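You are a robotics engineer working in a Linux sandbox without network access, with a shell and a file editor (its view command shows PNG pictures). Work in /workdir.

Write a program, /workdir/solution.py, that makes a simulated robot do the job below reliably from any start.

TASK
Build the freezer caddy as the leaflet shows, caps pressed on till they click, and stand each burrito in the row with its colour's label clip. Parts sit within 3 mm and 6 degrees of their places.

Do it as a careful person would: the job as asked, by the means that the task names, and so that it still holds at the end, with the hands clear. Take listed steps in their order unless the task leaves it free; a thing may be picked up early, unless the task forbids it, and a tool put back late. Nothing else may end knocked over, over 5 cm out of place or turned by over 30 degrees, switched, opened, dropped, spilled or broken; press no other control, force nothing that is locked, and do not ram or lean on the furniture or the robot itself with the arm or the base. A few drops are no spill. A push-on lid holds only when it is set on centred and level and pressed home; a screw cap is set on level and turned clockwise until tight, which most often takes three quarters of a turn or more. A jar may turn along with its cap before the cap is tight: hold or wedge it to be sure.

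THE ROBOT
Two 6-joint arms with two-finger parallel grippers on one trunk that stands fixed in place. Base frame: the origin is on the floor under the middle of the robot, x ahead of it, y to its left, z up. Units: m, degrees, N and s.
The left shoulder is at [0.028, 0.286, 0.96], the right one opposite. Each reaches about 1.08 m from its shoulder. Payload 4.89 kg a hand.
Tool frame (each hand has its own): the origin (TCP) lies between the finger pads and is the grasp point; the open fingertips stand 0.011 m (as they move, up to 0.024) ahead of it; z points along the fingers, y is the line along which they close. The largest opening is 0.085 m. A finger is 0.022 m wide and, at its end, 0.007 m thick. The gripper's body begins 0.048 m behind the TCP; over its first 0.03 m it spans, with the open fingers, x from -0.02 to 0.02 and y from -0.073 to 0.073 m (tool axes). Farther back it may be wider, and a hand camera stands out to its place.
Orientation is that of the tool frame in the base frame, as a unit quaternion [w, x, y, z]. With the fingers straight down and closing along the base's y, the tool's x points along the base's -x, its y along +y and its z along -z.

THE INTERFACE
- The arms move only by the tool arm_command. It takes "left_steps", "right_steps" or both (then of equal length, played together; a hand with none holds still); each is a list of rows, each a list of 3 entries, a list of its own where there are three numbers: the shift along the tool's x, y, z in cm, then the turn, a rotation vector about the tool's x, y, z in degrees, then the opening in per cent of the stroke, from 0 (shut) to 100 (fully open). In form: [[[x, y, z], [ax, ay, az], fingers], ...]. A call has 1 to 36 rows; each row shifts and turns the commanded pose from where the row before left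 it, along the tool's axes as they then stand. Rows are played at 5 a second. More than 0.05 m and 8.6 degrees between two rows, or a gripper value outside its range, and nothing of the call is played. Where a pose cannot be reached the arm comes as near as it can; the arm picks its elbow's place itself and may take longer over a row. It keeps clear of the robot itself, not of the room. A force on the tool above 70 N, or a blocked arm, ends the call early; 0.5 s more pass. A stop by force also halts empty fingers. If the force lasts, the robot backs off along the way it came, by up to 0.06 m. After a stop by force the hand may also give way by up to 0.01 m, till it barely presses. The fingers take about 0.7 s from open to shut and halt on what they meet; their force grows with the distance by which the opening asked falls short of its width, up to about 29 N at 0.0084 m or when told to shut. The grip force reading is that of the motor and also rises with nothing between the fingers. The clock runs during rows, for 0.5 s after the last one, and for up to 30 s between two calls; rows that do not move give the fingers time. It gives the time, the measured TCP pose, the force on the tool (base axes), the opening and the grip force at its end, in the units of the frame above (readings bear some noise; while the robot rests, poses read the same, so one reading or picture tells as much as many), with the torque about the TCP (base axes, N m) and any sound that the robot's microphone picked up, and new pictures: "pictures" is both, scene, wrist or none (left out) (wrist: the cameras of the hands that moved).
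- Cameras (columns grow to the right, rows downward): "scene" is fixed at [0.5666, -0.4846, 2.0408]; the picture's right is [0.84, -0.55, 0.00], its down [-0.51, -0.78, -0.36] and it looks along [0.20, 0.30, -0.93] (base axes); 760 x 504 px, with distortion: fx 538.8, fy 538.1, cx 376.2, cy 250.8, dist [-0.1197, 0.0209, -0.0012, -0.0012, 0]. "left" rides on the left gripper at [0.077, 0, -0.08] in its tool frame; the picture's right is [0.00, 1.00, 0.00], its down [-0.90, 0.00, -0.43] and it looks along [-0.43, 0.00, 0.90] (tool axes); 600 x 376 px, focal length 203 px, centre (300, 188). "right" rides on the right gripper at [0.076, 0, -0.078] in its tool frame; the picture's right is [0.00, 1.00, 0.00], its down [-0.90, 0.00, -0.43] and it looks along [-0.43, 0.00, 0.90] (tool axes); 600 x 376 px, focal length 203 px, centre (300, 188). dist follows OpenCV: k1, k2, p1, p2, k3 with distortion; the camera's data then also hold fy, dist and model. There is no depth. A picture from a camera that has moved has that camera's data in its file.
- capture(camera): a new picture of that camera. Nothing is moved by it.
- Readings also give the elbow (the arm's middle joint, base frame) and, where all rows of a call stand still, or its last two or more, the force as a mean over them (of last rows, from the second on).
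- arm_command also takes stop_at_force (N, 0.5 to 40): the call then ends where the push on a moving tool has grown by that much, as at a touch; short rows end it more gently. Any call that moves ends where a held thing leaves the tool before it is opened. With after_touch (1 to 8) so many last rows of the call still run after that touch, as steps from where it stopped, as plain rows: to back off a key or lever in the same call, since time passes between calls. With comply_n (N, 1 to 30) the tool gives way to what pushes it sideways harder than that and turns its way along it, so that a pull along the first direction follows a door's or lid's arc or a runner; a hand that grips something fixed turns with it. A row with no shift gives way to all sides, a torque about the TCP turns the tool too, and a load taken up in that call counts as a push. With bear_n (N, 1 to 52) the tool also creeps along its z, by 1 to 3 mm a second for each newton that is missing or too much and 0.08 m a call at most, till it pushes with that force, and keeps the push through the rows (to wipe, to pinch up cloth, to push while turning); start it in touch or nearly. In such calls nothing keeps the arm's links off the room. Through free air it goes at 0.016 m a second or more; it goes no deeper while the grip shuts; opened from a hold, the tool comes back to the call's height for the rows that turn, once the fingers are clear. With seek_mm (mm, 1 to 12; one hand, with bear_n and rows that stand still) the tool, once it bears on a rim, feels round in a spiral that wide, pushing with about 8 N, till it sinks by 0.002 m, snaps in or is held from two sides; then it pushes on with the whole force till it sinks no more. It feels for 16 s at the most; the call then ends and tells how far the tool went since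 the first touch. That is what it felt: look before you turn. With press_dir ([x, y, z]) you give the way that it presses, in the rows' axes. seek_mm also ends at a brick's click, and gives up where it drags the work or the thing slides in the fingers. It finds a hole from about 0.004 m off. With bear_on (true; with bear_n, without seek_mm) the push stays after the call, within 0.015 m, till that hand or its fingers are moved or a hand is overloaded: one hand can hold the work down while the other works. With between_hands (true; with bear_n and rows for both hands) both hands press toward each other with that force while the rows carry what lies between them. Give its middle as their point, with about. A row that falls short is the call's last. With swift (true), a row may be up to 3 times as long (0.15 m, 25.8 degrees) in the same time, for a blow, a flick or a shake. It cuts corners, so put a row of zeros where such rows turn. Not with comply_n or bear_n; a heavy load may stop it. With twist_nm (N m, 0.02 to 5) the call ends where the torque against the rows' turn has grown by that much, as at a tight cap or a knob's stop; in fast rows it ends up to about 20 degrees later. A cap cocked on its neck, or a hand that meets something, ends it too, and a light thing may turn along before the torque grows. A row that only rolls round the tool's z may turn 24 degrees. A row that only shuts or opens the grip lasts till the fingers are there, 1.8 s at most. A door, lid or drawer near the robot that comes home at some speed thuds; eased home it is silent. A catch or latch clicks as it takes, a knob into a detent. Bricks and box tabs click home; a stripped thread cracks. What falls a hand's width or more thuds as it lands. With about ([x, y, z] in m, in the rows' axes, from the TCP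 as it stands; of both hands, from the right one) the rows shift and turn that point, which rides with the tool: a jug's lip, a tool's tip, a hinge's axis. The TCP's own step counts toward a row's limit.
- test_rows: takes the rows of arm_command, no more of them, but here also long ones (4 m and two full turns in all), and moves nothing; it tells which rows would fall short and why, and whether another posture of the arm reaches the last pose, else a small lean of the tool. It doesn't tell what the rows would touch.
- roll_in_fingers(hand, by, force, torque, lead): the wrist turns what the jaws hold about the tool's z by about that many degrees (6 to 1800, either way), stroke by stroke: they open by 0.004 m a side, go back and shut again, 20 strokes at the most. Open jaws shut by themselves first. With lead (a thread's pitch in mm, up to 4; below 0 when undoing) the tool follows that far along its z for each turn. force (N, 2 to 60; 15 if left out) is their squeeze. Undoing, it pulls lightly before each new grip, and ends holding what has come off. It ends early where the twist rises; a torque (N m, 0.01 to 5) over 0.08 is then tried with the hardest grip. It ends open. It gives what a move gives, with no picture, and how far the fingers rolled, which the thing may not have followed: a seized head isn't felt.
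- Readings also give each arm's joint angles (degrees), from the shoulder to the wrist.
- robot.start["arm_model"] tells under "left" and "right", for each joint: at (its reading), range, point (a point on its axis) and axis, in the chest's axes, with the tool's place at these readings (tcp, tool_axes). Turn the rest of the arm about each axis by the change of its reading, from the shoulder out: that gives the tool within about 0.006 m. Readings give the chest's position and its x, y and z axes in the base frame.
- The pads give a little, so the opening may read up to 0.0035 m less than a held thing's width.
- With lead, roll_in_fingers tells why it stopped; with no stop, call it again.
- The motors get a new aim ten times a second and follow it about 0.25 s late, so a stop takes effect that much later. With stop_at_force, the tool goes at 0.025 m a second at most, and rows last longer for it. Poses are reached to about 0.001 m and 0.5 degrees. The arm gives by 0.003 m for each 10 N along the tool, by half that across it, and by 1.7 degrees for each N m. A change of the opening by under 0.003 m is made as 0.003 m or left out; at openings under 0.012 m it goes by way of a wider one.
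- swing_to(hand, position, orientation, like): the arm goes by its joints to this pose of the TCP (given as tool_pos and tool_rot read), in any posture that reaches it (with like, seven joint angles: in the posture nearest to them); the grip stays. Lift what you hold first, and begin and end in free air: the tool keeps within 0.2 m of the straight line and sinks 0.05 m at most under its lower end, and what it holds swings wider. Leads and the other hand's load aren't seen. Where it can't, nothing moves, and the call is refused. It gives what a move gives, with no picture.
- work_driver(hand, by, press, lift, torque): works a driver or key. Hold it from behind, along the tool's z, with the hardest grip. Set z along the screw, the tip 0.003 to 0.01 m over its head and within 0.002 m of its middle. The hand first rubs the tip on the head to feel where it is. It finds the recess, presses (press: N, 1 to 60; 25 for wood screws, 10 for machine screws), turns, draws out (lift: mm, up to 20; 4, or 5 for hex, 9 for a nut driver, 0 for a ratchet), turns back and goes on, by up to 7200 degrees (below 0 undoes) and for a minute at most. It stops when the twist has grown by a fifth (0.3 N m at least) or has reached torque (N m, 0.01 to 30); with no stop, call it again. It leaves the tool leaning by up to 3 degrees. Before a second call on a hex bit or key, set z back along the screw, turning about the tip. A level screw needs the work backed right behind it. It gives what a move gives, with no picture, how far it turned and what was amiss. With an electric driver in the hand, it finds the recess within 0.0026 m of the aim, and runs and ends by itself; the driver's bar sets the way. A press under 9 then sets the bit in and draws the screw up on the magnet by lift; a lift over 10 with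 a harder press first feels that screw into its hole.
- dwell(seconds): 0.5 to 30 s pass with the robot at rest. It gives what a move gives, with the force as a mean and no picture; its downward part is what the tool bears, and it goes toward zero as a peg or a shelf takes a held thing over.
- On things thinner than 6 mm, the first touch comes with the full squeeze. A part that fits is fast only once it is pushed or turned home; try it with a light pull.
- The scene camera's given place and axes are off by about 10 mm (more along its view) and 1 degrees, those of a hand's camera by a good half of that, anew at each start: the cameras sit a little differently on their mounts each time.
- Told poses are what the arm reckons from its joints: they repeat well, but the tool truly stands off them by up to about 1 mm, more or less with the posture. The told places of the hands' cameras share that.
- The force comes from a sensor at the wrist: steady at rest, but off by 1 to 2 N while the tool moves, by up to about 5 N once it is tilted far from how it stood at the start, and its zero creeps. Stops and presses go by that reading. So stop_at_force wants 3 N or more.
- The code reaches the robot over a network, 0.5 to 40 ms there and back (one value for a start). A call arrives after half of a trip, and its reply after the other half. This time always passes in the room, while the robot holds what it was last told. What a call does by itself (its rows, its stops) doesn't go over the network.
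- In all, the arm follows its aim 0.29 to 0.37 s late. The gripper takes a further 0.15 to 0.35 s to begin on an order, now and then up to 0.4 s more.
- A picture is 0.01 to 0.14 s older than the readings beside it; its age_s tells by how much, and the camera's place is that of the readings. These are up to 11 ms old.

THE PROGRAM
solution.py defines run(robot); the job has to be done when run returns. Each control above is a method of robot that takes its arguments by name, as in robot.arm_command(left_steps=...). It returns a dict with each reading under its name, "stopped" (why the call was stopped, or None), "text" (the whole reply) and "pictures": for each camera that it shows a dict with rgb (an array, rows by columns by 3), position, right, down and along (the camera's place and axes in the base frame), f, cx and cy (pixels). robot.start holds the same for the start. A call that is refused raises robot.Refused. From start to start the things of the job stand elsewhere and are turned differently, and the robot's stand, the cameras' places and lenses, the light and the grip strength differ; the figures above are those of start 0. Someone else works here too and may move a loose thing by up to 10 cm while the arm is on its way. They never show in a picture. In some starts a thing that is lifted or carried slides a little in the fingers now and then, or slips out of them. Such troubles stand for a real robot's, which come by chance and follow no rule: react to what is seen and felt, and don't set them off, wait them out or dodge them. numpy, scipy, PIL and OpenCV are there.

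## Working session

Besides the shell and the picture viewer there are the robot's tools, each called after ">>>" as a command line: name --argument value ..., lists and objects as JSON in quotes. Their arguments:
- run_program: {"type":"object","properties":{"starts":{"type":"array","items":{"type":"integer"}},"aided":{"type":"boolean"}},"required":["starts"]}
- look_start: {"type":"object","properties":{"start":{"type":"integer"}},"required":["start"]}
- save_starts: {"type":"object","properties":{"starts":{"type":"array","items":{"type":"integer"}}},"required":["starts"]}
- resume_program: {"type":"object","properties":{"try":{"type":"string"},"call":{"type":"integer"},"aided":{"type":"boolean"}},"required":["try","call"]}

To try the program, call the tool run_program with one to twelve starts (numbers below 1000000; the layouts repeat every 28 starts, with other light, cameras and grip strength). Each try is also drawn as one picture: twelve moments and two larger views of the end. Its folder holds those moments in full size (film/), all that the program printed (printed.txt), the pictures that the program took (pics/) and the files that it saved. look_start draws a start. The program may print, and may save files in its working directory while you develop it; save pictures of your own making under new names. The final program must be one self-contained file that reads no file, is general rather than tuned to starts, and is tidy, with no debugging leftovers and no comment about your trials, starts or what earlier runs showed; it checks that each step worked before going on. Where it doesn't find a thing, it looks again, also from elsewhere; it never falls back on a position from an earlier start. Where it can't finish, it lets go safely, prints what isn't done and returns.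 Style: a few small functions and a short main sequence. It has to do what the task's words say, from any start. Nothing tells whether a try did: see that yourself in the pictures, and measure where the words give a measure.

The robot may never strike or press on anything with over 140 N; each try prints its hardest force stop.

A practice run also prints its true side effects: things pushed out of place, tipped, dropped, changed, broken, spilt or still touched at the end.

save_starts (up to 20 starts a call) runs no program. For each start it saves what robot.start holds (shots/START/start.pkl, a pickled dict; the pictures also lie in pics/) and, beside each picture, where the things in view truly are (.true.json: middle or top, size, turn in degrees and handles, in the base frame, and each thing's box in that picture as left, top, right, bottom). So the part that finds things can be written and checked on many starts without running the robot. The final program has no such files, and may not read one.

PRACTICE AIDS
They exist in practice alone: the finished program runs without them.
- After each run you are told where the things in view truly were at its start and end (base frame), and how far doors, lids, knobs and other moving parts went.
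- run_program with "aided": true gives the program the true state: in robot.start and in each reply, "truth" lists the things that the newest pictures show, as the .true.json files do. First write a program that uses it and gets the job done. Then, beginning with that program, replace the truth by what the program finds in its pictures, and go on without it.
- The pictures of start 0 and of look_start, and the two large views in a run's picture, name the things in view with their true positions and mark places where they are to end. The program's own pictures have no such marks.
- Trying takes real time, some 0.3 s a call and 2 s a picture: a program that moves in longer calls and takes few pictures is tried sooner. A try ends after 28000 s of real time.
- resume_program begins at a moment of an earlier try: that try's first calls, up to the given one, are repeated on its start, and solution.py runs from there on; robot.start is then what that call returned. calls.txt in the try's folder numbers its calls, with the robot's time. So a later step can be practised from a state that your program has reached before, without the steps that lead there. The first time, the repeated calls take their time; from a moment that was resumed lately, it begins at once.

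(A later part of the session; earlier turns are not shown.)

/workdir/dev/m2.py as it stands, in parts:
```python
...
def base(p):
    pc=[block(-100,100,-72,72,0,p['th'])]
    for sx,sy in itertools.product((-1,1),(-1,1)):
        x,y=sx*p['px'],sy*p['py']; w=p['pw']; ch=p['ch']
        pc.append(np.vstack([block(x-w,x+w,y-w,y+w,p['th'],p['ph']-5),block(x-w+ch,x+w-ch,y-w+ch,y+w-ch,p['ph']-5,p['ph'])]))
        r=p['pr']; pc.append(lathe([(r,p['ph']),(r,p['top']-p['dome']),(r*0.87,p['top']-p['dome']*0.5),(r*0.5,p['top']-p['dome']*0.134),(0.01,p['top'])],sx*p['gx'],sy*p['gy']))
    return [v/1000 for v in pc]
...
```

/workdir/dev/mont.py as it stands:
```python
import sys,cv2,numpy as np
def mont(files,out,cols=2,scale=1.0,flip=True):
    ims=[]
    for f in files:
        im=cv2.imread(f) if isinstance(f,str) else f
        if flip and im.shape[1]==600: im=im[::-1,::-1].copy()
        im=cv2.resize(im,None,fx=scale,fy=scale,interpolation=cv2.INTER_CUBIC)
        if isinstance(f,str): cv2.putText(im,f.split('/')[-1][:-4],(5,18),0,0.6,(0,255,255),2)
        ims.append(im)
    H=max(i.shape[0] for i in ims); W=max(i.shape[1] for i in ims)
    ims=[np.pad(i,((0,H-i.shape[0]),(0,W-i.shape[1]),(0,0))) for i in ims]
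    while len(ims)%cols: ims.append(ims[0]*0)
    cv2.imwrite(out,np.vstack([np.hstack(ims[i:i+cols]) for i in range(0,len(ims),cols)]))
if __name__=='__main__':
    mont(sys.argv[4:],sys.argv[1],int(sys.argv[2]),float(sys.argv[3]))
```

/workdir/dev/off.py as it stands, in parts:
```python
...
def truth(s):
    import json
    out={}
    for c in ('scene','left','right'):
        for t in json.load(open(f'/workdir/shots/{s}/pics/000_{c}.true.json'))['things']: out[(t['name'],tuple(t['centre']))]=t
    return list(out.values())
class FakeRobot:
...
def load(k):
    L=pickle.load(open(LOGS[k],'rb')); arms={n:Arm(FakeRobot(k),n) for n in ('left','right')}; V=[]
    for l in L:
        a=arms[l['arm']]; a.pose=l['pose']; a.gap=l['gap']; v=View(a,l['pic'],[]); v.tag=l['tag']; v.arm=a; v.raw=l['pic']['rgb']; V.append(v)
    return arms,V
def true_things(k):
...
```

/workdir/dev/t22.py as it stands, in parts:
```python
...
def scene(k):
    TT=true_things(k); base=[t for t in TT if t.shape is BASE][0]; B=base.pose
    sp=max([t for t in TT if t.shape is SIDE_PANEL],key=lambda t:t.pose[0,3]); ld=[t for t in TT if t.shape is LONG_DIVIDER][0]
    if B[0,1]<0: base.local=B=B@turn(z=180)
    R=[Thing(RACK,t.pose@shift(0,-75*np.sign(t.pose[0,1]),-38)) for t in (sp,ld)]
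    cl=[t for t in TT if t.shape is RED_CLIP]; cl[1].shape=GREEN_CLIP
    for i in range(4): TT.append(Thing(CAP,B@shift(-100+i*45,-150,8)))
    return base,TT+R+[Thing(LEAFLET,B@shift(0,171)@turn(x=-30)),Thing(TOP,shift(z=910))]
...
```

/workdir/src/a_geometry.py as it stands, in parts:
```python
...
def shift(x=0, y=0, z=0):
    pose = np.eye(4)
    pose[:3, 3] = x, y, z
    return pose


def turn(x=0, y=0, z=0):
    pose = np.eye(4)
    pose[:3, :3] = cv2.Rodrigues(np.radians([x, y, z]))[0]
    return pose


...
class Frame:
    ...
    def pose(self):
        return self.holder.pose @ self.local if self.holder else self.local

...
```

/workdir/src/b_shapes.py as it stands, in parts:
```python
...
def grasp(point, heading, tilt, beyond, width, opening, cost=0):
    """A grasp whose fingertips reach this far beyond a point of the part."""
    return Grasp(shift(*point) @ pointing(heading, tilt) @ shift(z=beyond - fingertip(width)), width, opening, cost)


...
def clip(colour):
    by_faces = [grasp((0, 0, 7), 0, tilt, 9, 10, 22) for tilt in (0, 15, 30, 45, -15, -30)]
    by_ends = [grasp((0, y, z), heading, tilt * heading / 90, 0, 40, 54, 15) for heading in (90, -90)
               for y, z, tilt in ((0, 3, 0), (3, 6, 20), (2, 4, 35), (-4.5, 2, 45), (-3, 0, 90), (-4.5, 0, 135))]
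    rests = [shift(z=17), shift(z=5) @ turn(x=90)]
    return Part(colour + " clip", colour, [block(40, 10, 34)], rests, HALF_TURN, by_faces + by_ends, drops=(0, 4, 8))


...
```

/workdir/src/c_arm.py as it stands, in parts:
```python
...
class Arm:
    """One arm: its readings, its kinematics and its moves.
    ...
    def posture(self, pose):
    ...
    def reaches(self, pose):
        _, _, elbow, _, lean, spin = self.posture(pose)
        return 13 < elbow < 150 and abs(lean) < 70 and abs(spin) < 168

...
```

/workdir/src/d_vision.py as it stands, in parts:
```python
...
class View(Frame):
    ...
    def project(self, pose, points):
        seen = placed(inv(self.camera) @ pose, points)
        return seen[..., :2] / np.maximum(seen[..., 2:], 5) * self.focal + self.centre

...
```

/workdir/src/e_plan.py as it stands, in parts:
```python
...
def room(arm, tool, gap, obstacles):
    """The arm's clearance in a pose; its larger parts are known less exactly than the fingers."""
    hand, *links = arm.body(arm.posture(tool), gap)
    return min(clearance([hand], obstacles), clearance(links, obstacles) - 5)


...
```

```bash
cd /workdir; cat dev/off.py dev/t13.py dev/t22.py; cat solution.py | head -120
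```

```text
import glob,pickle,sys,os,time
for f in sorted(glob.glob('/workdir/src/*.py')): exec(compile(open(f).read(),f,'exec'))
sys.path.insert(0,'/workdir/dev'); sys.path.insert(0,'/workdir')
from mont import mont
np.set_printoptions(suppress=True,linewidth=200,precision=2)
def truth(s):
    import json
    out={}
    for c in ('scene','left','right'):
        for t in json.load(open(f'/workdir/shots/{s}/pics/000_{c}.true.json'))['things']: out[(t['name'],tuple(t['centre']))]=t
    return list(out.values())
class FakeRobot:
    def __init__(s,k): s.start=pickle.load(open(f'/workdir/shots/{k}/start.pkl','rb'))
LOGS={int(f.split('start')[1].split('/')[0]):f for f in sorted(glob.glob('/workdir/runs/01[01]*/log.pkl'))}
def load(k):
    L=pickle.load(open(LOGS[k],'rb')); arms={n:Arm(FakeRobot(k),n) for n in ('left','right')}; V=[]
    for l in L:
        a=arms[l['arm']]; a.pose=l['pose']; a.gap=l['gap']; v=View(a,l['pic'],[]); v.tag=l['tag']; v.arm=a; v.raw=l['pic']['rgb']; V.append(v)
    return arms,V
def true_things(k):
    out=[]; T=truth(k); b=[t for t in T if t['name']=='caddy base'][0]; nclip=0
    for t in T:
        P=shift(*np.array(t['centre'])*1000)@turn(z=t['yaw']); n=t['name']
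        if n=='caddy base': out.append(Thing(BASE,P@shift(z=-41)))
        elif n=='frozen burrito': out.append(Thing(RED_BURRITO if t['centre'][1]>b['centre'][1] else GREEN_BURRITO,P@turn(x=90)))
        elif n=='label clip': out.append(Thing(RED_CLIP,P@turn(x=t['tilt'])))
        else: out.append(Thing({s.name:s for s in (SIDE_PANEL,END_PANEL,SHORT_DIVIDER,LONG_DIVIDER)}[n],P))
    return out
def draw(v,things,others=None,K=2,reach=1.5,crop=None):
    im=cv2.resize(v.raw[...,::-1],None,fx=K,fy=K,interpolation=cv2.INTER_CUBIC)
    for t in things:
        p,n,seen,ok=v.edges(t,things if others is None else others,reach); uv=v.project(t.pose,p); e=((uv-seen)*n).sum(1)
        for q,e_,o in zip(uv,e,ok): cv2.circle(im,tuple(np.round(q*K+K/2-.5).astype(int)),1,(255,0,255) if not o else (0,255,0) if abs(e_)<0.5 else (0,0,255) if e_>0 else (255,0,0),-1)
    return im[::-1,::-1].copy()
def wire(v,things,K=3,gamma=.7):
    im=cv2.resize(v.raw[...,::-1],None,fx=K,fy=K,interpolation=cv2.INTER_CUBIC); im=np.clip((im/255.)**gamma*255,0,255).astype('u1')
    for f in things:
        for p in f.shape.pieces:
            uv=(v.project(f.pose,p)*K+K/2-.5).round().astype('i4')
            if len(p)!=8: cv2.polylines(im,[cv2.convexHull(uv)],True,(0,255,0),1); continue
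            for a in range(8):
                for b in (1,2,4):
                    if not a&b: cv2.line(im,tuple(map(int,uv[a])),tuple(map(int,uv[a|b])),(0,255,0),1)
    return im
def around(im,v,pose,K,w,h):
    c=(v.project(pose,np.zeros(3))*K).astype(int); im=np.pad(im,((h,h),(w,w),(0,0))); x,y=np.clip(c[0],0,600*K)+w-w//2,np.clip(c[1],0,376*K)+h-h//2
    return im[y:y+h,x:x+w][::-1,::-1].copy()
def calib(arms,V,base):
    for a in arms.values():
        vs=[v for v in V if v.arm is a and v.tag in('cal','first')]; L={base:[10,10,2,0,0,4],a.mount:[6,6,10,1,1,1]}
        fit(product(vs,[base]),[],L,(14,14,12,8,5,3)); q=fit([(v,t) for v in vs for t in (base,v.robot_parts[-1])],[],L,(5,3,2,1.5,1.5))
    return q
from off import *
ORDER=[RACK]*2+[SIDE_PANEL]*2+[END_PANEL]*2+[BURRITO['red']]*3+[BURRITO['green']]*3+[LONG_DIVIDER]+[SHORT_DIVIDER]*2+list(CLIP.values())+[CAP]*4
def err(t,TT):
    c=[o for o in TT if o.shape.name.split()[-1]==t.shape.name.split()[-1] and (o.shape is t.shape or 'clip' in o.shape.name)]
    if not c: return ''
    o=min(c,key=lambda o:norm(o.pose[:3,3]-t.pose[:3,3])); d=o.pose[:3,:3].T@(t.pose[:3,3]-o.pose[:3,3]); y=(np.degrees(np.arctan2(t.pose[1,0],t.pose[0,0])-np.arctan2(o.pose[1,0],o.pose[0,0]))+90)%180-90
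    return '(%.0f %.0f %.0f|%.0f)'%(*d,y)
if __name__=='__main__':
  W={}
  for k in [int(a) for a in sys.argv[1:]] or LOGS:
    t0=time.time(); arms,V=load(k); TT=true_things(k)
    sc,P=next(guesses([V[0],V[8]],BASE,[])); base=Thing(BASE,P); line=['%.2f'%sc+err(base,TT)]
    for n,a in arms.items():
        base.local=P; vs=[v for v in V if v.arm is a and v.tag in('cal','first')]
        q=fit(vs,[base],[base],{base:[10,10,1,0,0,4],a.mount:[6,6,10,1,1,1]},(14,14,12,8,5,3,2,1.5,1.5)); line.append('%.2f'%q+err(base,TT))
    base.local=turned(base.local,turn(z=180)) if base.local[0,1]<0 else base.local; known=[base,Thing(LEAFLET,base.pose@shift(0,171)@turn(x=-30))]; vs=[v for i,v in enumerate(V) if i%8!=4]
    for s in ORDER:
        c=[]
        G=list(guesses(vs,s,known))
        if s.colour in('blue','white'): G+=[(.5,r.pose@shift(0,y,38)) for r in known[2:4] for y in (-75,-25,25,75) if (r.pose[1,3]>base.pose[1,3])==(s.colour=='blue') and all(norm(o.pose[:3,3]-(r.pose@shift(0,y,38))[:3,3])>20 for o in known)]
        for sc,P in G:
            t=Thing(s,P); c.append((fit(vs,[t],known,{t:[5,5,2,1,1,4]},(6,4,3,2)),sc,t))
        q,sc,t=max(c,key=lambda c:c[0]*c[1]); known.append(t)
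        line.append('%s %s%s'%(s.name[:2]+s.name.split()[-1][0],','.join('%.0f/%.0f'%(sc*100,q*100) for q,sc,_ in c),err(t,TT)))
    print(k,round(time.time()-t0),'; '.join(line)); pickle.dump(([(t.shape.name,t.pose) for t in known],{n:a.mount.local for n,a in arms.items()}),open('world%d.pkl'%k,'wb'))
from off import *
def scene(k):
    TT=true_things(k); base=[t for t in TT if t.shape is BASE][0]; B=base.pose
    sp=max([t for t in TT if t.shape is SIDE_PANEL],key=lambda t:t.pose[0,3]); ld=[t for t in TT if t.shape is LONG_DIVIDER][0]
    if B[0,1]<0: base.local=B=B@turn(z=180)
    R=[Thing(RACK,t.pose@shift(0,-75*np.sign(t.pose[0,1]),-38)) for t in (sp,ld)]
    cl=[t for t in TT if t.shape is RED_CLIP]; cl[1].shape=GREEN_CLIP
    for i in range(4): TT.append(Thing(CAP,B@shift(-100+i*45,-150,8)))
    return base,TT+R+[Thing(LEAFLET,B@shift(0,171)@turn(x=-30)),Thing(TOP,shift(z=910))]
def desc(h): 
    p=h.arm.posture(h.tool); return 't%.0f r%.0f e%.0f s%.0f'%(np.degrees(np.arccos(min(1,-h.tool[2,2]))),np.degrees(np.arcsin(h.tool[2,1])),p[2],p[5])
if __name__=='__main__':
  for k in map(int,sys.argv[1:]):
    arms=[Arm(FakeRobot(k),n) for n in ('left','right')]; base,TT=scene(k); o=[]; t0=time.time()
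    for shape,goal in STEPS:
        t=min([t for t in TT if t.shape is shape and t.holder is None],key=lambda t:t.pose[0,3]); ob=[x for x in TT if x is not t]
        p=direct(shape,t.pose,base.pose@goal,arms,ob,shape.drops)
        if p: o.append('%s%s c%.0f'%(shape.name[0]+shape.name.split()[-1][0],p[0].arm.name[0].upper(),p[0].cost+p[1].cost)+(' [%s > %s d%.0f]'%(desc(p[0]),desc(p[1]),p[1].pose[2,3]-910-goal[2,3]) if len(sys.argv)<4 else ''))
        else:
            h=next(holds(shape,t.pose,arms,shape.grasps,ob,headroom(shape,t.pose,ob,5),skews=range(-40,41,10) if 'burr' in shape.name else (0,)),None)
            g=next(holds(shape,base.pose@goal,arms,shape.grasps,ob,headroom(shape,base.pose@goal,ob,16),shape.drops),None)
            o.append('**%s pick:%s place:%s'%(shape.name,h and desc(h)+' o%d'%h.grasp.opening,g and desc(g)))
        t.local,t.holder=goal,base
    print(k,round(time.time()-t0),'; '.join(o if len(sys.argv)<4 else [x for x in o if x[0]=='*' or int(x.split(' c')[1])>70]),flush=True)
"""Build the freezer caddy and fill it, with two arms and their hand cameras.

Lengths are in mm, angles in degrees, poses are 4 x 4 matrices in the robot's base frame.
The caddy's own frame lies on the counter under its middle: x to the right, y to the back.
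"""
from functools import lru_cache
from itertools import product

import cv2
import numpy as np
from numpy.linalg import inv, norm
from scipy.optimize import least_squares
from scipy.spatial.transform import Rotation


class Trouble(Exception):
    """A step did not work out."""


# ---------------------------------------------------------------- poses

def shift(x=0, y=0, z=0):
    pose = np.eye(4)
    pose[:3, 3] = x, y, z
    return pose


def turn(x=0, y=0, z=0):
    pose = np.eye(4)
    pose[:3, :3] = cv2.Rodrigues(np.radians([x, y, z]))[0]
    return pose


def nudge(amounts):
    """The pose for six numbers: a shift and a rotation vector."""
    return shift(*amounts[:3]) @ turn(*amounts[3:])


def offset(a, b):
    """The six numbers that lead from pose a to pose b, in a's axes."""
    step = inv(a) @ b
    return np.r_[step[:3, 3], Rotation.from_matrix(step[:3, :3]).as_rotvec(degrees=True)]


def placed(pose, points):
    return points @ pose[:3, :3].T + pose[:3, 3]


DOWN = turn(y=180)  # fingers down, camera on the side of -x


def pointing(heading, tilt):
    """A tool orientation whose fingers lean by tilt toward heading."""
    return turn(z=heading) @ turn(y=-tilt) @ DOWN


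# ---------------------------------------------------------------- arms

UPPER, FORE, WRIST, SIDE, HAND = 425, 392, 100, 134, 242  # link lengths
OPEN = 85


def camera_pose(picture):
    pose = shift(*np.multiply(picture["position"], 1000))
    axes = np.column_stack([picture[key] for key in ("right", "down", "along")])
    pose[:3, :3] = Rotation.from_matrix(axes).as_matrix()
    return pose


class Arm:
    """One arm: its readings, its kinematics and its moves.

    A posture is (heading, shoulder, elbow, hand pitch, hand lean, hand spin)."""

    def __init__(self, robot, name):
        self.robot, self.name, self.side = robot, name, 1 if name == "left" else -1
        self.foot = shift(60, 420 * self.side, 960)
        self.home = shift(450, 380 * self.side, 1200) @ DOWN
        self.opening = OPEN
        self.read(robot.start)
        self.told_mount = inv(self.pose) @ camera_pose(robot.start["pictures"][name])
        self.mount = self.told_mount

    def read(self, reply):
        w, x, y, z = reply[self.name + "_tool_rot"]
        self.pose = shift(*np.multiply(reply[self.name + "_tool_pos"], 1000))
        self.pose[:3, :3] = Rotation.from_quat([x, y, z, w]).as_matrix()
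        self.gap = reply[self.name + "_finger_gap"] * 1000
        self.force = np.array(reply[self.name + "_wrist_force"])
        self.stopped, self.heard = reply["stopped"], str(reply.get("heard", ""))

    def posture(self, pose):
        wrist = placed(inv(self.foot) @ pose, np.array([0, 0, -HAND]))
        out = np.sqrt(max(wrist[0] ** 2 + wrist[1] ** 2 - SIDE ** 2, 1))
        heading = np.degrees(np.arctan2(wrist[1], wrist[0]) + self.side * np.arctan2(SIDE, out))
        hand = turn(z=-heading) @ pose @ DOWN
        pitch, lean = np.arctan2(hand[0, 2], hand[2, 2]), -np.arcsin(np.clip(hand[1, 2], -1, 1))
        spin = np.arctan2(hand[1, 0], hand[1, 1])
        out, up = out - WRIST * np.cos(pitch), wrist[2] + WRIST * np.sin(pitch)
        elbow = np.arccos(np.clip((out ** 2 + up ** 2 - UPPER ** 2 - FORE ** 2) / (2 * UPPER * FORE), -1, 1))
        shoulder = np.arctan2(out, up) - np.arctan2(FORE * np.sin(elbow), UPPER + FORE * np.cos(elbow))
        return np.r_[heading, np.degrees([shoulder, elbow, pitch, lean, spin])]

    def links(self, posture):
        """The poses of forearm, wrist and tool."""
        heading, shoulder, elbow, pitch, lean, spin = posture
        forearm = self.foot @ turn(z=heading) @ turn(y=shoulder) @ shift(z=UPPER) @ turn(y=elbow)
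        wrist = forearm @ shift(0, -self.side * SIDE, FORE) @ turn(y=pitch - shoulder - elbow)
        return forearm, wrist, wrist @ shift(WRIST) @ turn(x=lean) @ turn(z=spin) @ DOWN @ shift(z=HAND)

    def reaches(self, pose):
        _, _, elbow, _, lean, spin = self.posture(pose)
        return 13 < elbow < 150 and abs(lean) < 70 and abs(spin) < 168

    def arc(self, postures):
        """Tool poses, a row apart, along a path that is straight in the joints."""
        poses = []
        for a, b in zip(postures, postures[1:]):
            change = abs(b - a)
            count = int(max(change[:3].sum() / 3.5, norm(change[3:]) / 6.5 + change[0] / 8)) + 1
```

View /workdir/start0/pics/000_scene.png

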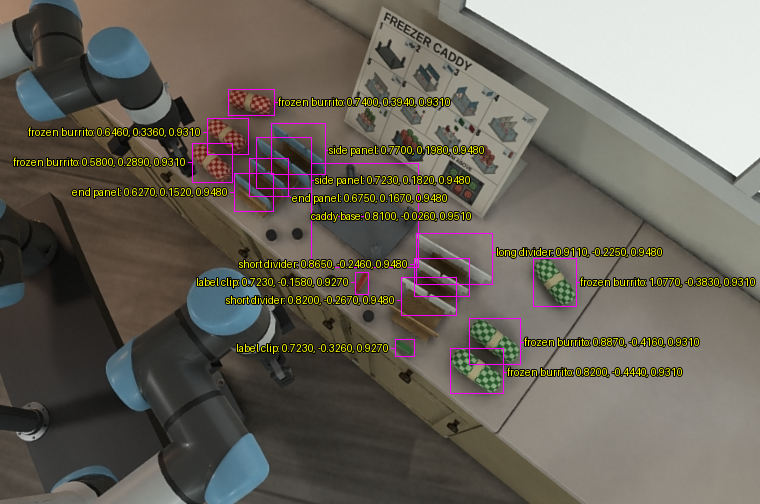

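```bash
cd /workdir; cat dev/collect.py; cat dev/mont.py; ls runs; ls v | head -80; sed -n 1,200p dev/e5.py
```

```text
import pickle
def looking(arm, target, orientation, distance):
    sight = orientation[:3,:3] @ [-0.14,0,0.99]
    return shift(*(target - distance*sight)) @ orientation @ shift(*-arm.mount[:3,3])
def run(robot):
    arms=[Arm(robot,n) for n in ('left','right')]; log=[]
    truth={(t['name'],tuple(t['centre'])):t for t in robot.start['truth']}
    b=[t for t in truth.values() if t['name']=='caddy base'][0]
    B=shift(b['centre'][0]*1000,b['centre'][1]*1000,910)@turn(z=b['yaw']); hd=b['yaw']+90
    def go(a,T):
        a.follow(a.arc([a.posture(a.pose),a.posture(T)]),rest=2)
        if a.stopped: print(a.stopped)
    for a in arms: go(a,a.home)
    for a in arms:
        s=a.side
        V=[('first',np.array([800,100*s,910.]),pointing(0,25),430)]
        for az,tilt,d in ((0,10,270),(-s*80,15,280),(s*60,20,280),(-s*45,55,280)):
            V.append(('cal',placed(B,np.array([0,0,30.])),pointing(hd+az,tilt),d))
        V+=[('survey',placed(B,np.array([-s*200,-60,0.])),pointing(hd,5),380),('survey',placed(B,np.array([-s*420,20,0.])),pointing(hd,15),400),('survey',placed(B,np.array([-s*260,110,0.])),pointing(hd,25),360)]
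        for tag,t,R,d in V:
            T=looking(a,t,R,d)
            for k in range(20):
                if a.reaches(T): break
                T=shift(-10)@T
            go(a,T)
            r=robot.capture(camera=a.name); log.append(dict(tag=tag,arm=a.name,pose=a.pose,pic=r['pictures'][a.name],gap=a.gap,told=a.told_mount,truth=r['truth'],back=k))
        go(a,a.home)
    pickle.dump(log,open('log.pkl','wb'))
    if TEST:
        a=arms[0]
        for row in [[[0,0,0],[d,0,0]] for d in (.1,.1,.1,.2,.2,-.2,-.3,-.1,.3,.4,-.4,.6,-.6)]+[[[d/10,0,0],[0,0,0]] for d in (.2,.2,.2,.4,.4,-.4,-.2,-.6,.6,.8,-.8,1.2,-1.2)]+[[[.02,.03,.5],[.2,0,0]],[[-.02,-.03,.5],[-.2,0,0]]]*2:
            T=a.pose; a.play([row+[100],[[0,0,0],[0,0,0],100]]); print(row,offset(T,a.pose).round(2))
import sys,cv2,numpy as np
def mont(files,out,cols=2,scale=1.0,flip=True):
    ims=[]
    for f in files:
        im=cv2.imread(f) if isinstance(f,str) else f
        if flip and im.shape[1]==600: im=im[::-1,::-1].copy()
        im=cv2.resize(im,None,fx=scale,fy=scale,interpolation=cv2.INTER_CUBIC)
        if isinstance(f,str): cv2.putText(im,f.split('/')[-1][:-4],(5,18),0,0.6,(0,255,255),2)
        ims.append(im)
    H=max(i.shape[0] for i in ims); W=max(i.shape[1] for i in ims)
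    ims=[np.pad(i,((0,H-i.shape[0]),(0,W-i.shape[1]),(0,0))) for i in ims]
    while len(ims)%cols: ims.append(ims[0]*0)
    cv2.imwrite(out,np.vstack([np.hstack(ims[i:i+cols]) for i in range(0,len(ims),cols)]))
if __name__=='__main__':
    mont(sys.argv[4:],sys.argv[1],int(sys.argv[2]),float(sys.argv[3]))
003_start22
004_start3
005_start3
006_start3
007_start3
008_start3
009_start3
010_start19
011_start0
011_start11
011_start14
011_start15
011_start18
011_start22
011_start23
011_start26
011_start3
011_start9
a.png
b.png
m0.png
m12.png
m18.png
m24.png
m6.png
t0.png
t15.png
def run(robot):
    b=Bot(robot)
    a=np.radians(17.75); HD=17.75
    U=np.array([np.sin(a),-np.cos(a),0]); V=np.array([np.cos(a),np.sin(a),0])
    C={'right':np.array([0.7761,0.0808,0.9105]),'left':np.array([0.7751,0.0803,0.9103])}
    P=lambda h,u,v,z:C[h]+(u*U+v*V+z*Z)/1000
    other=lambda h:'left' if h=='right' else 'right'
    park=lambda h:b.go(h,pose([0.5,0.3 if h=='left' else -0.3,1.2],ori(0)),tag='park')
    def lookout(h,tag,target=(0,0,70)):
        sg=1 if h=='left' else -1
        T=aim(P(h,*target),0.27,V*0.75+U*sg*0.66-Z*0.35,Z,8)
        b.go(h,T,tag='lookout'); b.snap(h,tag)

    h='left'; T=b.T(h); T[2,3]-=0.0056; b.cmd[h]=T.copy()
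    for d in range(12):
        T[2,3]-=0.002
        r=b.go(h,T.copy(),step=0.002,settle=2,tag=f'  d={d}',sync=False)
        print([l for l in r['text'].split('\n') if not l.startswith(('left','right','chest','time'))])
        if r[h+'_wrist_force'][2]>42: break
    b.grip(h,45); T[2,3]=1.06; b.go(h,T); park('left'); park('right')
    # second cap: set on, let go, press with shut tilted fingertips
    R0=ori(HD,0); p=P(h,-22.3,-172.3,26); q=P(h,-86,-58,26+73)
    b.go(h,pose([*p[:2],1.06],R0),g=45); b.go(h,pose(p+Z*0.03,R0)); b.go(h,pose(p,R0),step=0.02); b.grip(h,0); b.go(h,pose([*p[:2],1.06],R0)); b.go(h,pose([*q[:2],1.06],R0)); b.go(h,pose(q+Z*0.016,R0))
    b.go(h,pose(q+Z*0.006,R0)); b.grip(h,45); b.go(h,pose([*q[:2],1.06],R0)); b.snap(h,'cap dropped'); lookout('right','cap dropped'); park('right')
    R1=ori(HD,25); tip=P(h,-86,-58,72+16); t=tip-R1[:,2]*0.024
    b.go(h,pose(t+Z*0.03,R1),g=0); b.go(h,pose(t+Z*0.012,R1))
    for d in range(10,-24,-2):
        r=b.go(h,pose(t+Z*d/1000,R1),step=0.002,settle=2,tag=f'  d={d}',sync=False)
        print([l for l in r['text'].split('\n') if not l.startswith(('left','right','chest','time'))])
        if r[h+'_wrist_force'][2]>42: break
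    b.snap(h,'pressed'); b.go(h,pose(t+Z*0.04,R1)); park(h)
    for h in ('left','right'):
        lookout(h,'end'); park(h)
    b.save()
```

```bash
cd /workdir/dev; cat > t23.py <<'E'
from off import *
ims=[]
for k in (0,3,9,14,19,22):
    arms,V=load(k); TT=true_things(k); base=[t for t in TT if t.shape is BASE][0]; B=base.pose
    if B[0,1]<0: B=B@turn(z=180)
    L=B@shift(0,171)@turn(x=-30)
    v=V[7] if True else V[4]
    best=None
    for v in V:
        uv=v.project(L,np.array([[-210,0,297],[210,0,297],[210,0,0],[-210,0,0.]]))
        ins=((uv>0)&(uv<v.size)).all(1).sum(); a=cv2.contourArea(np.clip(uv,0,v.size).astype('f4'))
        if best is None or (ins,a)>best[0]: best=((ins,a),v,uv)
    _,v,uv=best
    H=cv2.getPerspectiveTransform(uv.astype('f4'),np.float32([[0,0],[560,0],[560,396],[0,396]]))
    ims.append(cv2.warpPerspective(v.raw[...,::-1],H,(560,396),flags=cv2.INTER_CUBIC))
mont(ims,'/workdir/v/a.png',3,1)
E
OMP_NUM_THREADS=1 python t23.py
```

```text
(no output)
```

View /workdir/v/a.png

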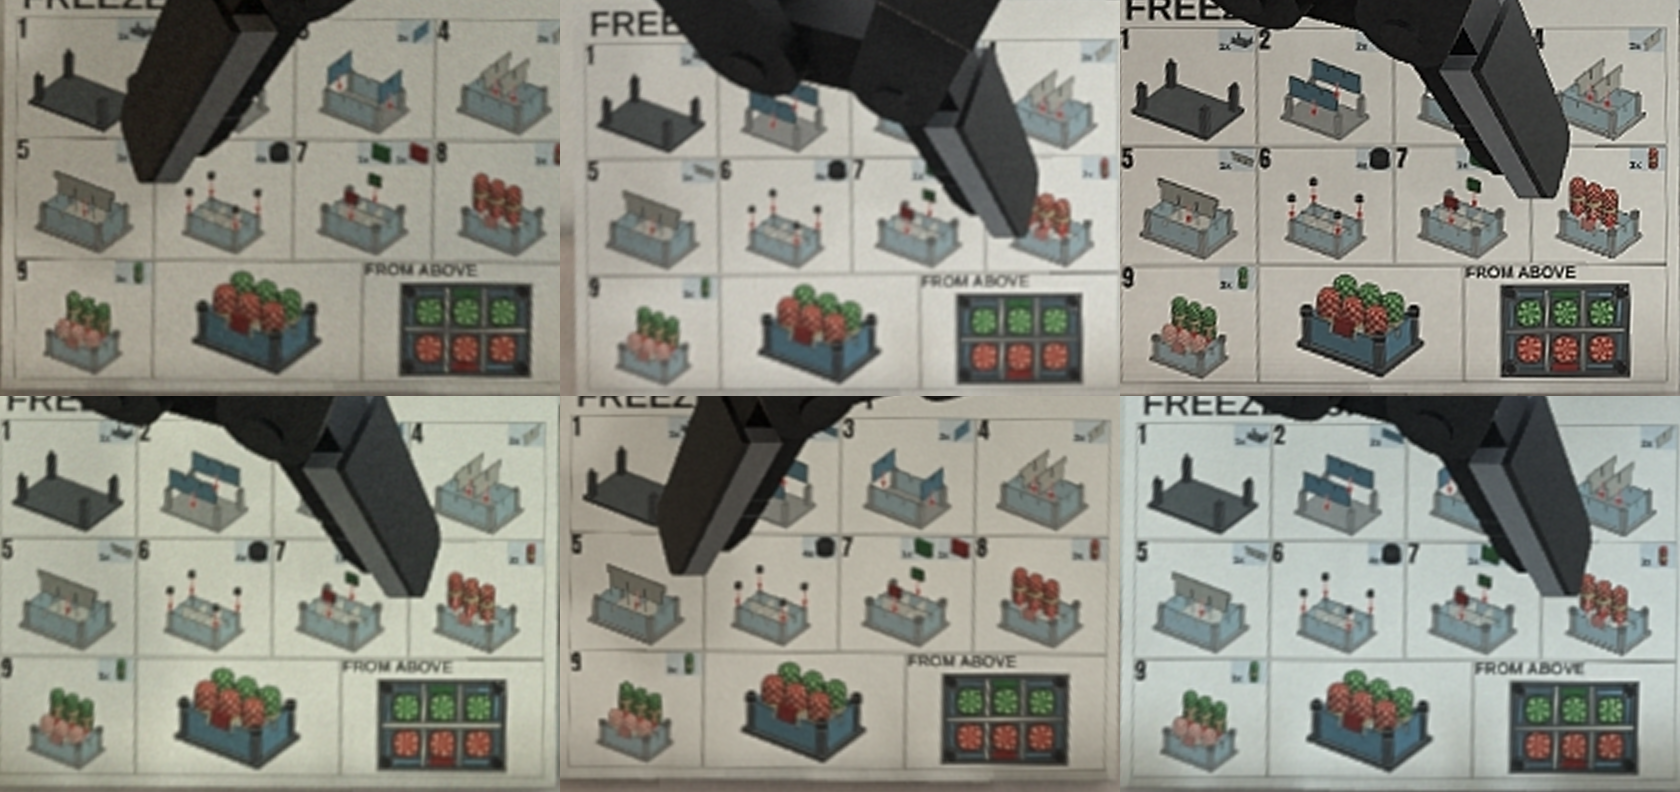

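```bash
cd /workdir/dev; (OMP_NUM_THREADS=1 python t22.py 0 19 > o1.txt &  OMP_NUM_THREADS=1 python t22.py 11 22 > o2.txt; wait); cat o1.txt o2.txt; python - <<'E'
from off import *
for k in (19,11,27):
    print(k,[(t['name'][:9],np.round(np.array(t['centre'])*1000).astype(int).tolist(),round(t['yaw'])) for t in truth(k)])
E
```

```text
0 32 spL c30 [t30 r0 e93 s-71 > t30 r0 e49 s-56 d0]; spL c6 [t0 r0 e67 s-65 > t0 r0 e39 s-48 d0]; epR c4 [t0 r0 e50 s72 > t0 r0 e38 s5 d0]; epL c5 [t0 r0 e84 s-61 > t0 r0 e48 s35 d0]; sdR c8 [t0 r0 e59 s-68 > t0 r0 e34 s-3 d0]; sdR c4 [t0 r0 e44 s-69 > t0 r0 e36 s1 d0]; ldR c47 [t30 r0 e36 s104 > t30 r0 e42 s-81 d0]; ccL c26 [t10 r0 e90 s-9 > t10 r0 e35 s-80 d0]; ccL c21 [t10 r0 e83 s-6 > t10 r0 e69 s8 d0]; ccR c29 [t10 r0 e87 s-33 > t10 r0 e30 s16 d0]; ccR c22 [t10 r0 e91 s-8 > t10 r0 e66 s37 d0]; rcR c13 [t0 r0 e76 s17 > t0 r0 e50 s89 d8]; gcL c35 [t30 r0 e29 s-26 > t30 r0 e47 s-56 d0]; rbL c40 [t30 r-0 e94 s-58 > t60 r0 e52 s49 d0]; rbL c48 [t30 r-0 e83 s-58 > t60 r0 e90 s-6 d8]; rbL c37 [t30 r-0 e54 s-44 > t60 r0 e98 s-8 d0]; gbR c63 [t30 r-0 e43 s-45 > t60 r0 e81 s-3 d24]; gbR c62 [t45 r-0 e65 s109 > t45 r0 e72 s39 d16]; **green burrito pick:t55 r0 e29 s-129 o85 place:t35 r0 e53 s1
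19 25 spL c26 [t15 r0 e83 s-78 > t15 r0 e35 s-63 d0]; spL c6 [t0 r0 e64 s-73 > t0 r0 e47 s-55 d0]; epR c27 [t30 r0 e39 s74 > t30 r0 e58 s-1 d0]; epL c5 [t0 r0 e84 s-71 > t0 r0 e50 s27 d0]; sdR c29 [t30 r0 e40 s110 > t30 r0 e50 s-8 d0]; **short divider pick:None place:t15 r0 e45 s36; **long divider pick:t45 r0 e32 s130 o21 place:t15 r0 e49 s-61; ccL c27 [t10 r0 e94 s2 > t10 r0 e40 s-67 d0]; ccL c20 [t10 r0 e88 s5 > t10 r0 e73 s-1 d0]; ccL c44 [t20 r0 e90 s9 > t20 r0 e23 s-16 d0]; ccR c24 [t10 r0 e72 s47 > t10 r0 e45 s30 d0]; rcL c12 [t0 r0 e41 s34 > t0 r0 e42 s-55 d8]; gcL c35 [t30 r0 e87 s22 > t30 r0 e46 s-64 d0]; rbL c40 [t30 r-0 e100 s-76 > t60 r0 e64 s40 d0]; rbL c49 [t30 r-0 e83 s-69 > t60 r0 e93 s-12 d8]; rbL c38 [t30 r-0 e57 s-59 > t60 r0 e101 s-15 d0]; gbR c64 [t30 r-0 e42 s-58 > t60 r0 e61 s0 d24]; gbR c62 [t45 r-0 e45 s99 > t45 r0 e52 s32 d16]; gbR c116 [t36 r-20 e31 s114 > t60 r0 e70 s5 d24]
11 32 spL c34 [t30 r0 e86 s-68 > t30 r0 e32 s-54 d0]; spL c16 [t15 r0 e67 s-66 > t15 r0 e42 s-49 d0]; epR c14 [t0 r0 e51 s77 > t0 r0 e35 s8 d0]; epR c14 [t15 r0 e43 s81 > t15 r0 e50 s-3 d0]; sdR c14 [t15 r0 e56 s-75 > t15 r0 e53 s1 d0]; sdR c13 [t0 r0 e36 s-73 > t0 r0 e34 s4 d0]; **long divider pick:None place:t30 r0 e45 s-51; ccL c30 [t20 r0 e90 s-8 > t20 r0 e36 s-59 d0]; ccL c21 [t10 r0 e72 s-5 > t10 r0 e57 s10 d0]; ccR c35 [t20 r0 e95 s-9 > t20 r0 e42 s-2 d0]; ccR c22 [t10 r0 e88 s-4 > t10 r0 e61 s41 d0]; rcR c15 [t0 r0 e83 s-57 > t0 r0 e44 s-87 d8]; gcL c42 [t30 r0 e32 s25 > t30 r0 e26 s-54 d0]; rbL c40 [t30 r-0 e88 s-58 > t60 r0 e32 s50 d0]; rbL c48 [t30 r-0 e60 s-54 > t60 r0 e79 s-5 d8]; rbL c44 [t30 r-0 e88 s-38 > t60 r0 e65 s99 d0]; gbR c54 [t45 r0 e72 s106 > t45 r0 e72 s-1 d8]; gbR c62 [t45 r-0 e58 s118 > t45 r0 e67 s42 d16]; **green burrito pick:t45 r0 e17 s-9 o72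 place:t35 r0 e35 s2
22 33 spL c17 [t15 r0 e88 s-74 > t15 r0 e41 s-60 d0]; spL c6 [t0 r0 e71 s-71 > t0 r0 e52 s-52 d0]; epR c14 [t15 r0 e45 s72 > t15 r0 e54 s1 d0]; epL c5 [t0 r0 e88 s-68 > t0 r0 e57 s30 d0]; sdR c15 [t15 r0 e56 s-84 > t15 r0 e45 s-7 d0]; sdR c14 [t15 r0 e40 s-84 > t15 r0 e50 s-3 d0]; **long divider pick:t45 r0 e25 s136 o21 place:t0 r0 e38 s-55; ccL c26 [t10 r0 e97 s6 > t10 r0 e36 s-105 d0]; ccL c21 [t10 r0 e90 s9 > t10 r0 e77 s3 d0]; ccR c35 [t20 r0 e90 s-18 > t20 r0 e38 s-10 d0]; ccR c22 [t10 r0 e85 s7 > t10 r0 e59 s32 d0]; **red clip pick:None place:t0 r0 e47 s-52; gcR c62 [t20 r0 e95 s5 > t20 r0 e31 s-5 d4]; rbL c38 [t55 r0 e117 s51 > t35 r0 e66 s30 d0]; rbL c49 [t30 r-0 e88 s-65 > t60 r0 e97 s-9 d8]; rbL c38 [t55 r0 e72 s59 > t35 r0 e91 s-17 d0]; gbR c44 [t55 r-0 e43 s-40 > t35 r0 e57 s2 d8]; gbR c62 [t45 r-0 e60 s102 > t45 r0 e65 s33 d16]; **green burrito pick:t45 r0 e22 s-21 o82 place:t35 r0 e63 s-3
19 [('caddy bas', [846, 80, 951], -72), ('side pane', [758, 288, 948], -72), ('end panel', [663, 258, 948], -72), ('short div', [848, -155, 948], -72), ('side pane', [806, 304, 948], -72), ('end panel', [710, 273, 948], -72), ('short div', [896, -140, 948], -72), ('long divi', [943, -125, 948], -72), ('label cli', [728, -89, 927], 6), ('frozen bu', [613, 401, 931], 8), ('frozen bu', [681, 442, 931], 19), ('frozen bu', [767, 479, 931], 32), ('label cli', [703, -30, 927], 176), ('frozen bu', [857, -344, 931], 14), ('frozen bu', [923, -310, 931], -161), ('frozen bu', [1051, -287, 931], -149)]
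11 [('caddy bas', [846, -61, 951], -72), ('side pane', [758, 147, 948], -72), ('end panel', [663, 116, 948], -72), ('short div', [848, -297, 948], -72), ('side pane', [806, 162, 948], -72), ('end panel', [710, 132, 948], -72), ('short div', [896, -282, 948], -72), ('long divi', [943, -266, 948], -72), ('label cli', [712, -226, 927], -52), ('frozen bu', [609, 278, 931], 14), ('frozen bu', [869, 299, 931], 57), ('frozen bu', [739, 357, 931], 27), ('label cli', [802, -215, 927], 172), ('frozen bu', [850, -475, 931], 13), ('frozen bu', [935, -461, 931], -158), ('frozen bu', [1141, -379, 931], -125)]
27 [('caddy bas', [810, 45, 951], -72), ('side pane', [723, 253, 948], -72), ('end panel', [627, 223, 948], -72), ('short div', [813, -191, 948], -72), ('side pane', [770, 268, 948], -72), ('end panel', [675, 238, 948], -72), ('short div', [860, -175, 948], -72), ('long divi', [908, -160, 948], -72), ('label cli', [682, -100, 927], -140), ('frozen bu', [573, 384, 931], 14), ('frozen bu', [646, 407, 931], 19), ('frozen bu', [795, 439, 931], 48), ('label cli', [974, -103, 927], 157), ('frozen bu', [817, -377, 931], 7), ('frozen bu', [887, -345, 931], -161), ('frozen bu', [1094, -287, 931], 176)]
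```

```bash
cd /workdir/dev; cat > t24.py <<'E'
from t22 import *
for k,name in ((19,'short divider'),(19,'long divider'),(11,'long divider')):
    arms=[Arm(FakeRobot(k),n) for n in ('left','right')]; base,TT=scene(k)
    for i,(shape,goal) in enumerate(STEPS):
        t=min([t for t in TT if t.shape is shape and t.holder is None],key=lambda t:t.pose[0,3]); ob=[x for x in TT if x is not t]
        if shape.name==name and i in(5,6):
            print(k,name)
            for arm in arms:
              for tw in shape.twins:
                for x in (0,-14,-25,-44,-70):
                  o=[]
                  for tilt in (-60,-45,-30,0,30,45,60):
                    g=grasp((x*np.sign(tilt or 1),0,16),0,tilt,14,4,21); T=t.pose@tw@g.pose
                    if arm.reaches(T): 
                        ls=[]
                        for tw2 in shape.twins:
                            G=base.pose@goal@tw2@g.pose
                            if arm.reaches(G): ls.append('e%.0f/%.0f r%.0f'%(arm.posture(G)[2],arm.posture(shift(z=76)@G)[2],room(arm,G,21,ob)))
                        o.append('t%d e%.0f/%.0f r%.0f>%s'%(tilt,arm.posture(T)[2],arm.posture(shift(z=30)@T)[2],room(arm,T,21,ob),','.join(ls)))
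                  if o: print(' ',arm.name,x,' | '.join(o))
        t.local,t.holder=goal,base
E
OMP_NUM_THREADS=1 python t24.py
```

```text
19 short divider
  left 0 t45 e31/28 r-19>e69/64 r3 | t60 e41/40 r-20>e73/70 r-2
  left -14 t45 e36/33 r-26>e71/66 r-0 | t60 e45/44 r-28>e75/72 r-7
  left -25 t30 e15/0 r4>e64/57 r2 | t45 e39/37 r-18>e73/68 r-6 | t60 e48/47 r-26>e76/74 r-7
  left -44 t30 e25/20 r6>e67/60 r-5 | t45 e44/42 r-5>e75/71 r-5 | t60 e52/51 r-11>e79/76 r-5
  left -70 t30 e35/31 r8>e71/65 r-3 | t45 e51/49 r8>e79/74 r-4 | t60 e58/57 r-10>e82/80 r-5
  left 0 t-60 e41/40 r-15>e73/70 r-2 | t-45 e31/28 r1>e69/64 r3
  left -14 t-60 e45/44 r-15>e75/72 r-7 | t-45 e36/33 r1>e71/66 r-0
  left -25 t-60 e48/47 r-20>e76/74 r-7 | t-45 e39/37 r1>e73/68 r-6 | t-30 e15/0 r6>e64/57 r2
  left -44 t-60 e52/51 r-12>e79/76 r-5 | t-45 e44/42 r-3>e75/71 r-5 | t-30 e25/20 r6>e67/60 r-5
  left -70 t-60 e58/57 r-10>e82/80 r-5 | t-45 e51/49 r8>e79/74 r-4 | t-30 e35/31 r11>e71/65 r-3
19 long divider
  left 0 t60 e23/21 r-20>e78/75 r-6
  left -14 t60 e29/27 r-28>e80/76 r-5
  left -25 t45 e19/14 r-18>e75/69 r-5 | t60 e33/32 r-26>e81/77 r-5
  left -44 t45 e28/24 r-7>e77/72 r-2 | t60 e39/38 r-23>e83/79 r-9
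  left -70 t45 e37/34 r-26>e80/74 r-5 | t60 e46/45 r-28>e85/82 r-11
  left 0 t-60 e23/21 r-20>e78/75 r-6
  left -14 t-60 e29/27 r-19>e80/76 r-5
  left -25 t-60 e33/32 r-20>e81/77 r-5 | t-45 e19/14 r3>e75/69 r-5
  left -44 t-60 e39/38 r-23>e83/79 r-5 | t-45 e28/24 r-4>e77/72 r-2
  left -70 t-60 e46/45 r-21>e85/82 r-5 | t-45 e37/34 r1>e80/74 r-5
11 long divider
  right 0 t30 e18/8 r1>e13/0 r-1,e32/13 r-1 | t45 e25/19 r-19>e33/18 r-6 | t60 e29/25 r-20>e31/17 r-6
  right -14 t30 e18/8 r-2>e31/12 r-5 | t45 e24/18 r-26>e32/16 r-5 | t60 e28/24 r-28>e29/13 r-5
  right -25 t30 e18/7 r0>e31/10 r-5 | t45 e23/17 r-18>e31/14 r-5 | t60 e27/23 r-26>e27/9 r-5
  right -44 t30 e17/4 r0>e30/7 r-1 | t45 e22/15 r-7>e29/9 r-2 | t60 e24/21 r-8>e24/0 r-8
  right -70 t30 e15/0 r-2>e28/0 r-5 | t45 e19/11 r-26>e26/0 r-5 | t60 e21/16 r-28>e19/0 r-10
  right 0 t-60 e29/25 r-5>e31/17 r-6 | t-45 e25/19 r6>e33/18 r-6 | t-30 e18/8 r6>e32/13 r-1,e13/0 r-1
  right -14 t-60 e28/24 r-15>e29/13 r-5 | t-45 e24/18 r6>e32/16 r-5 | t-30 e18/8 r6>e31/12 r-5
  right -25 t-60 e27/23 r-20>e27/9 r-5 | t-45 e23/17 r3>e31/14 r-5 | t-30 e18/7 r6>e31/10 r-5
  right -44 t-60 e24/21 r-12>e24/0 r-5 | t-45 e22/15 r-4>e29/9 r-2 | t-30 e17/4 r6>e30/7 r-1
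  right -70 t-60 e21/16 r-15>e19/0 r-5 | t-45 e19/11 r1>e26/0 r-5 | t-30 e15/0 r18>e28/0 r-5
```

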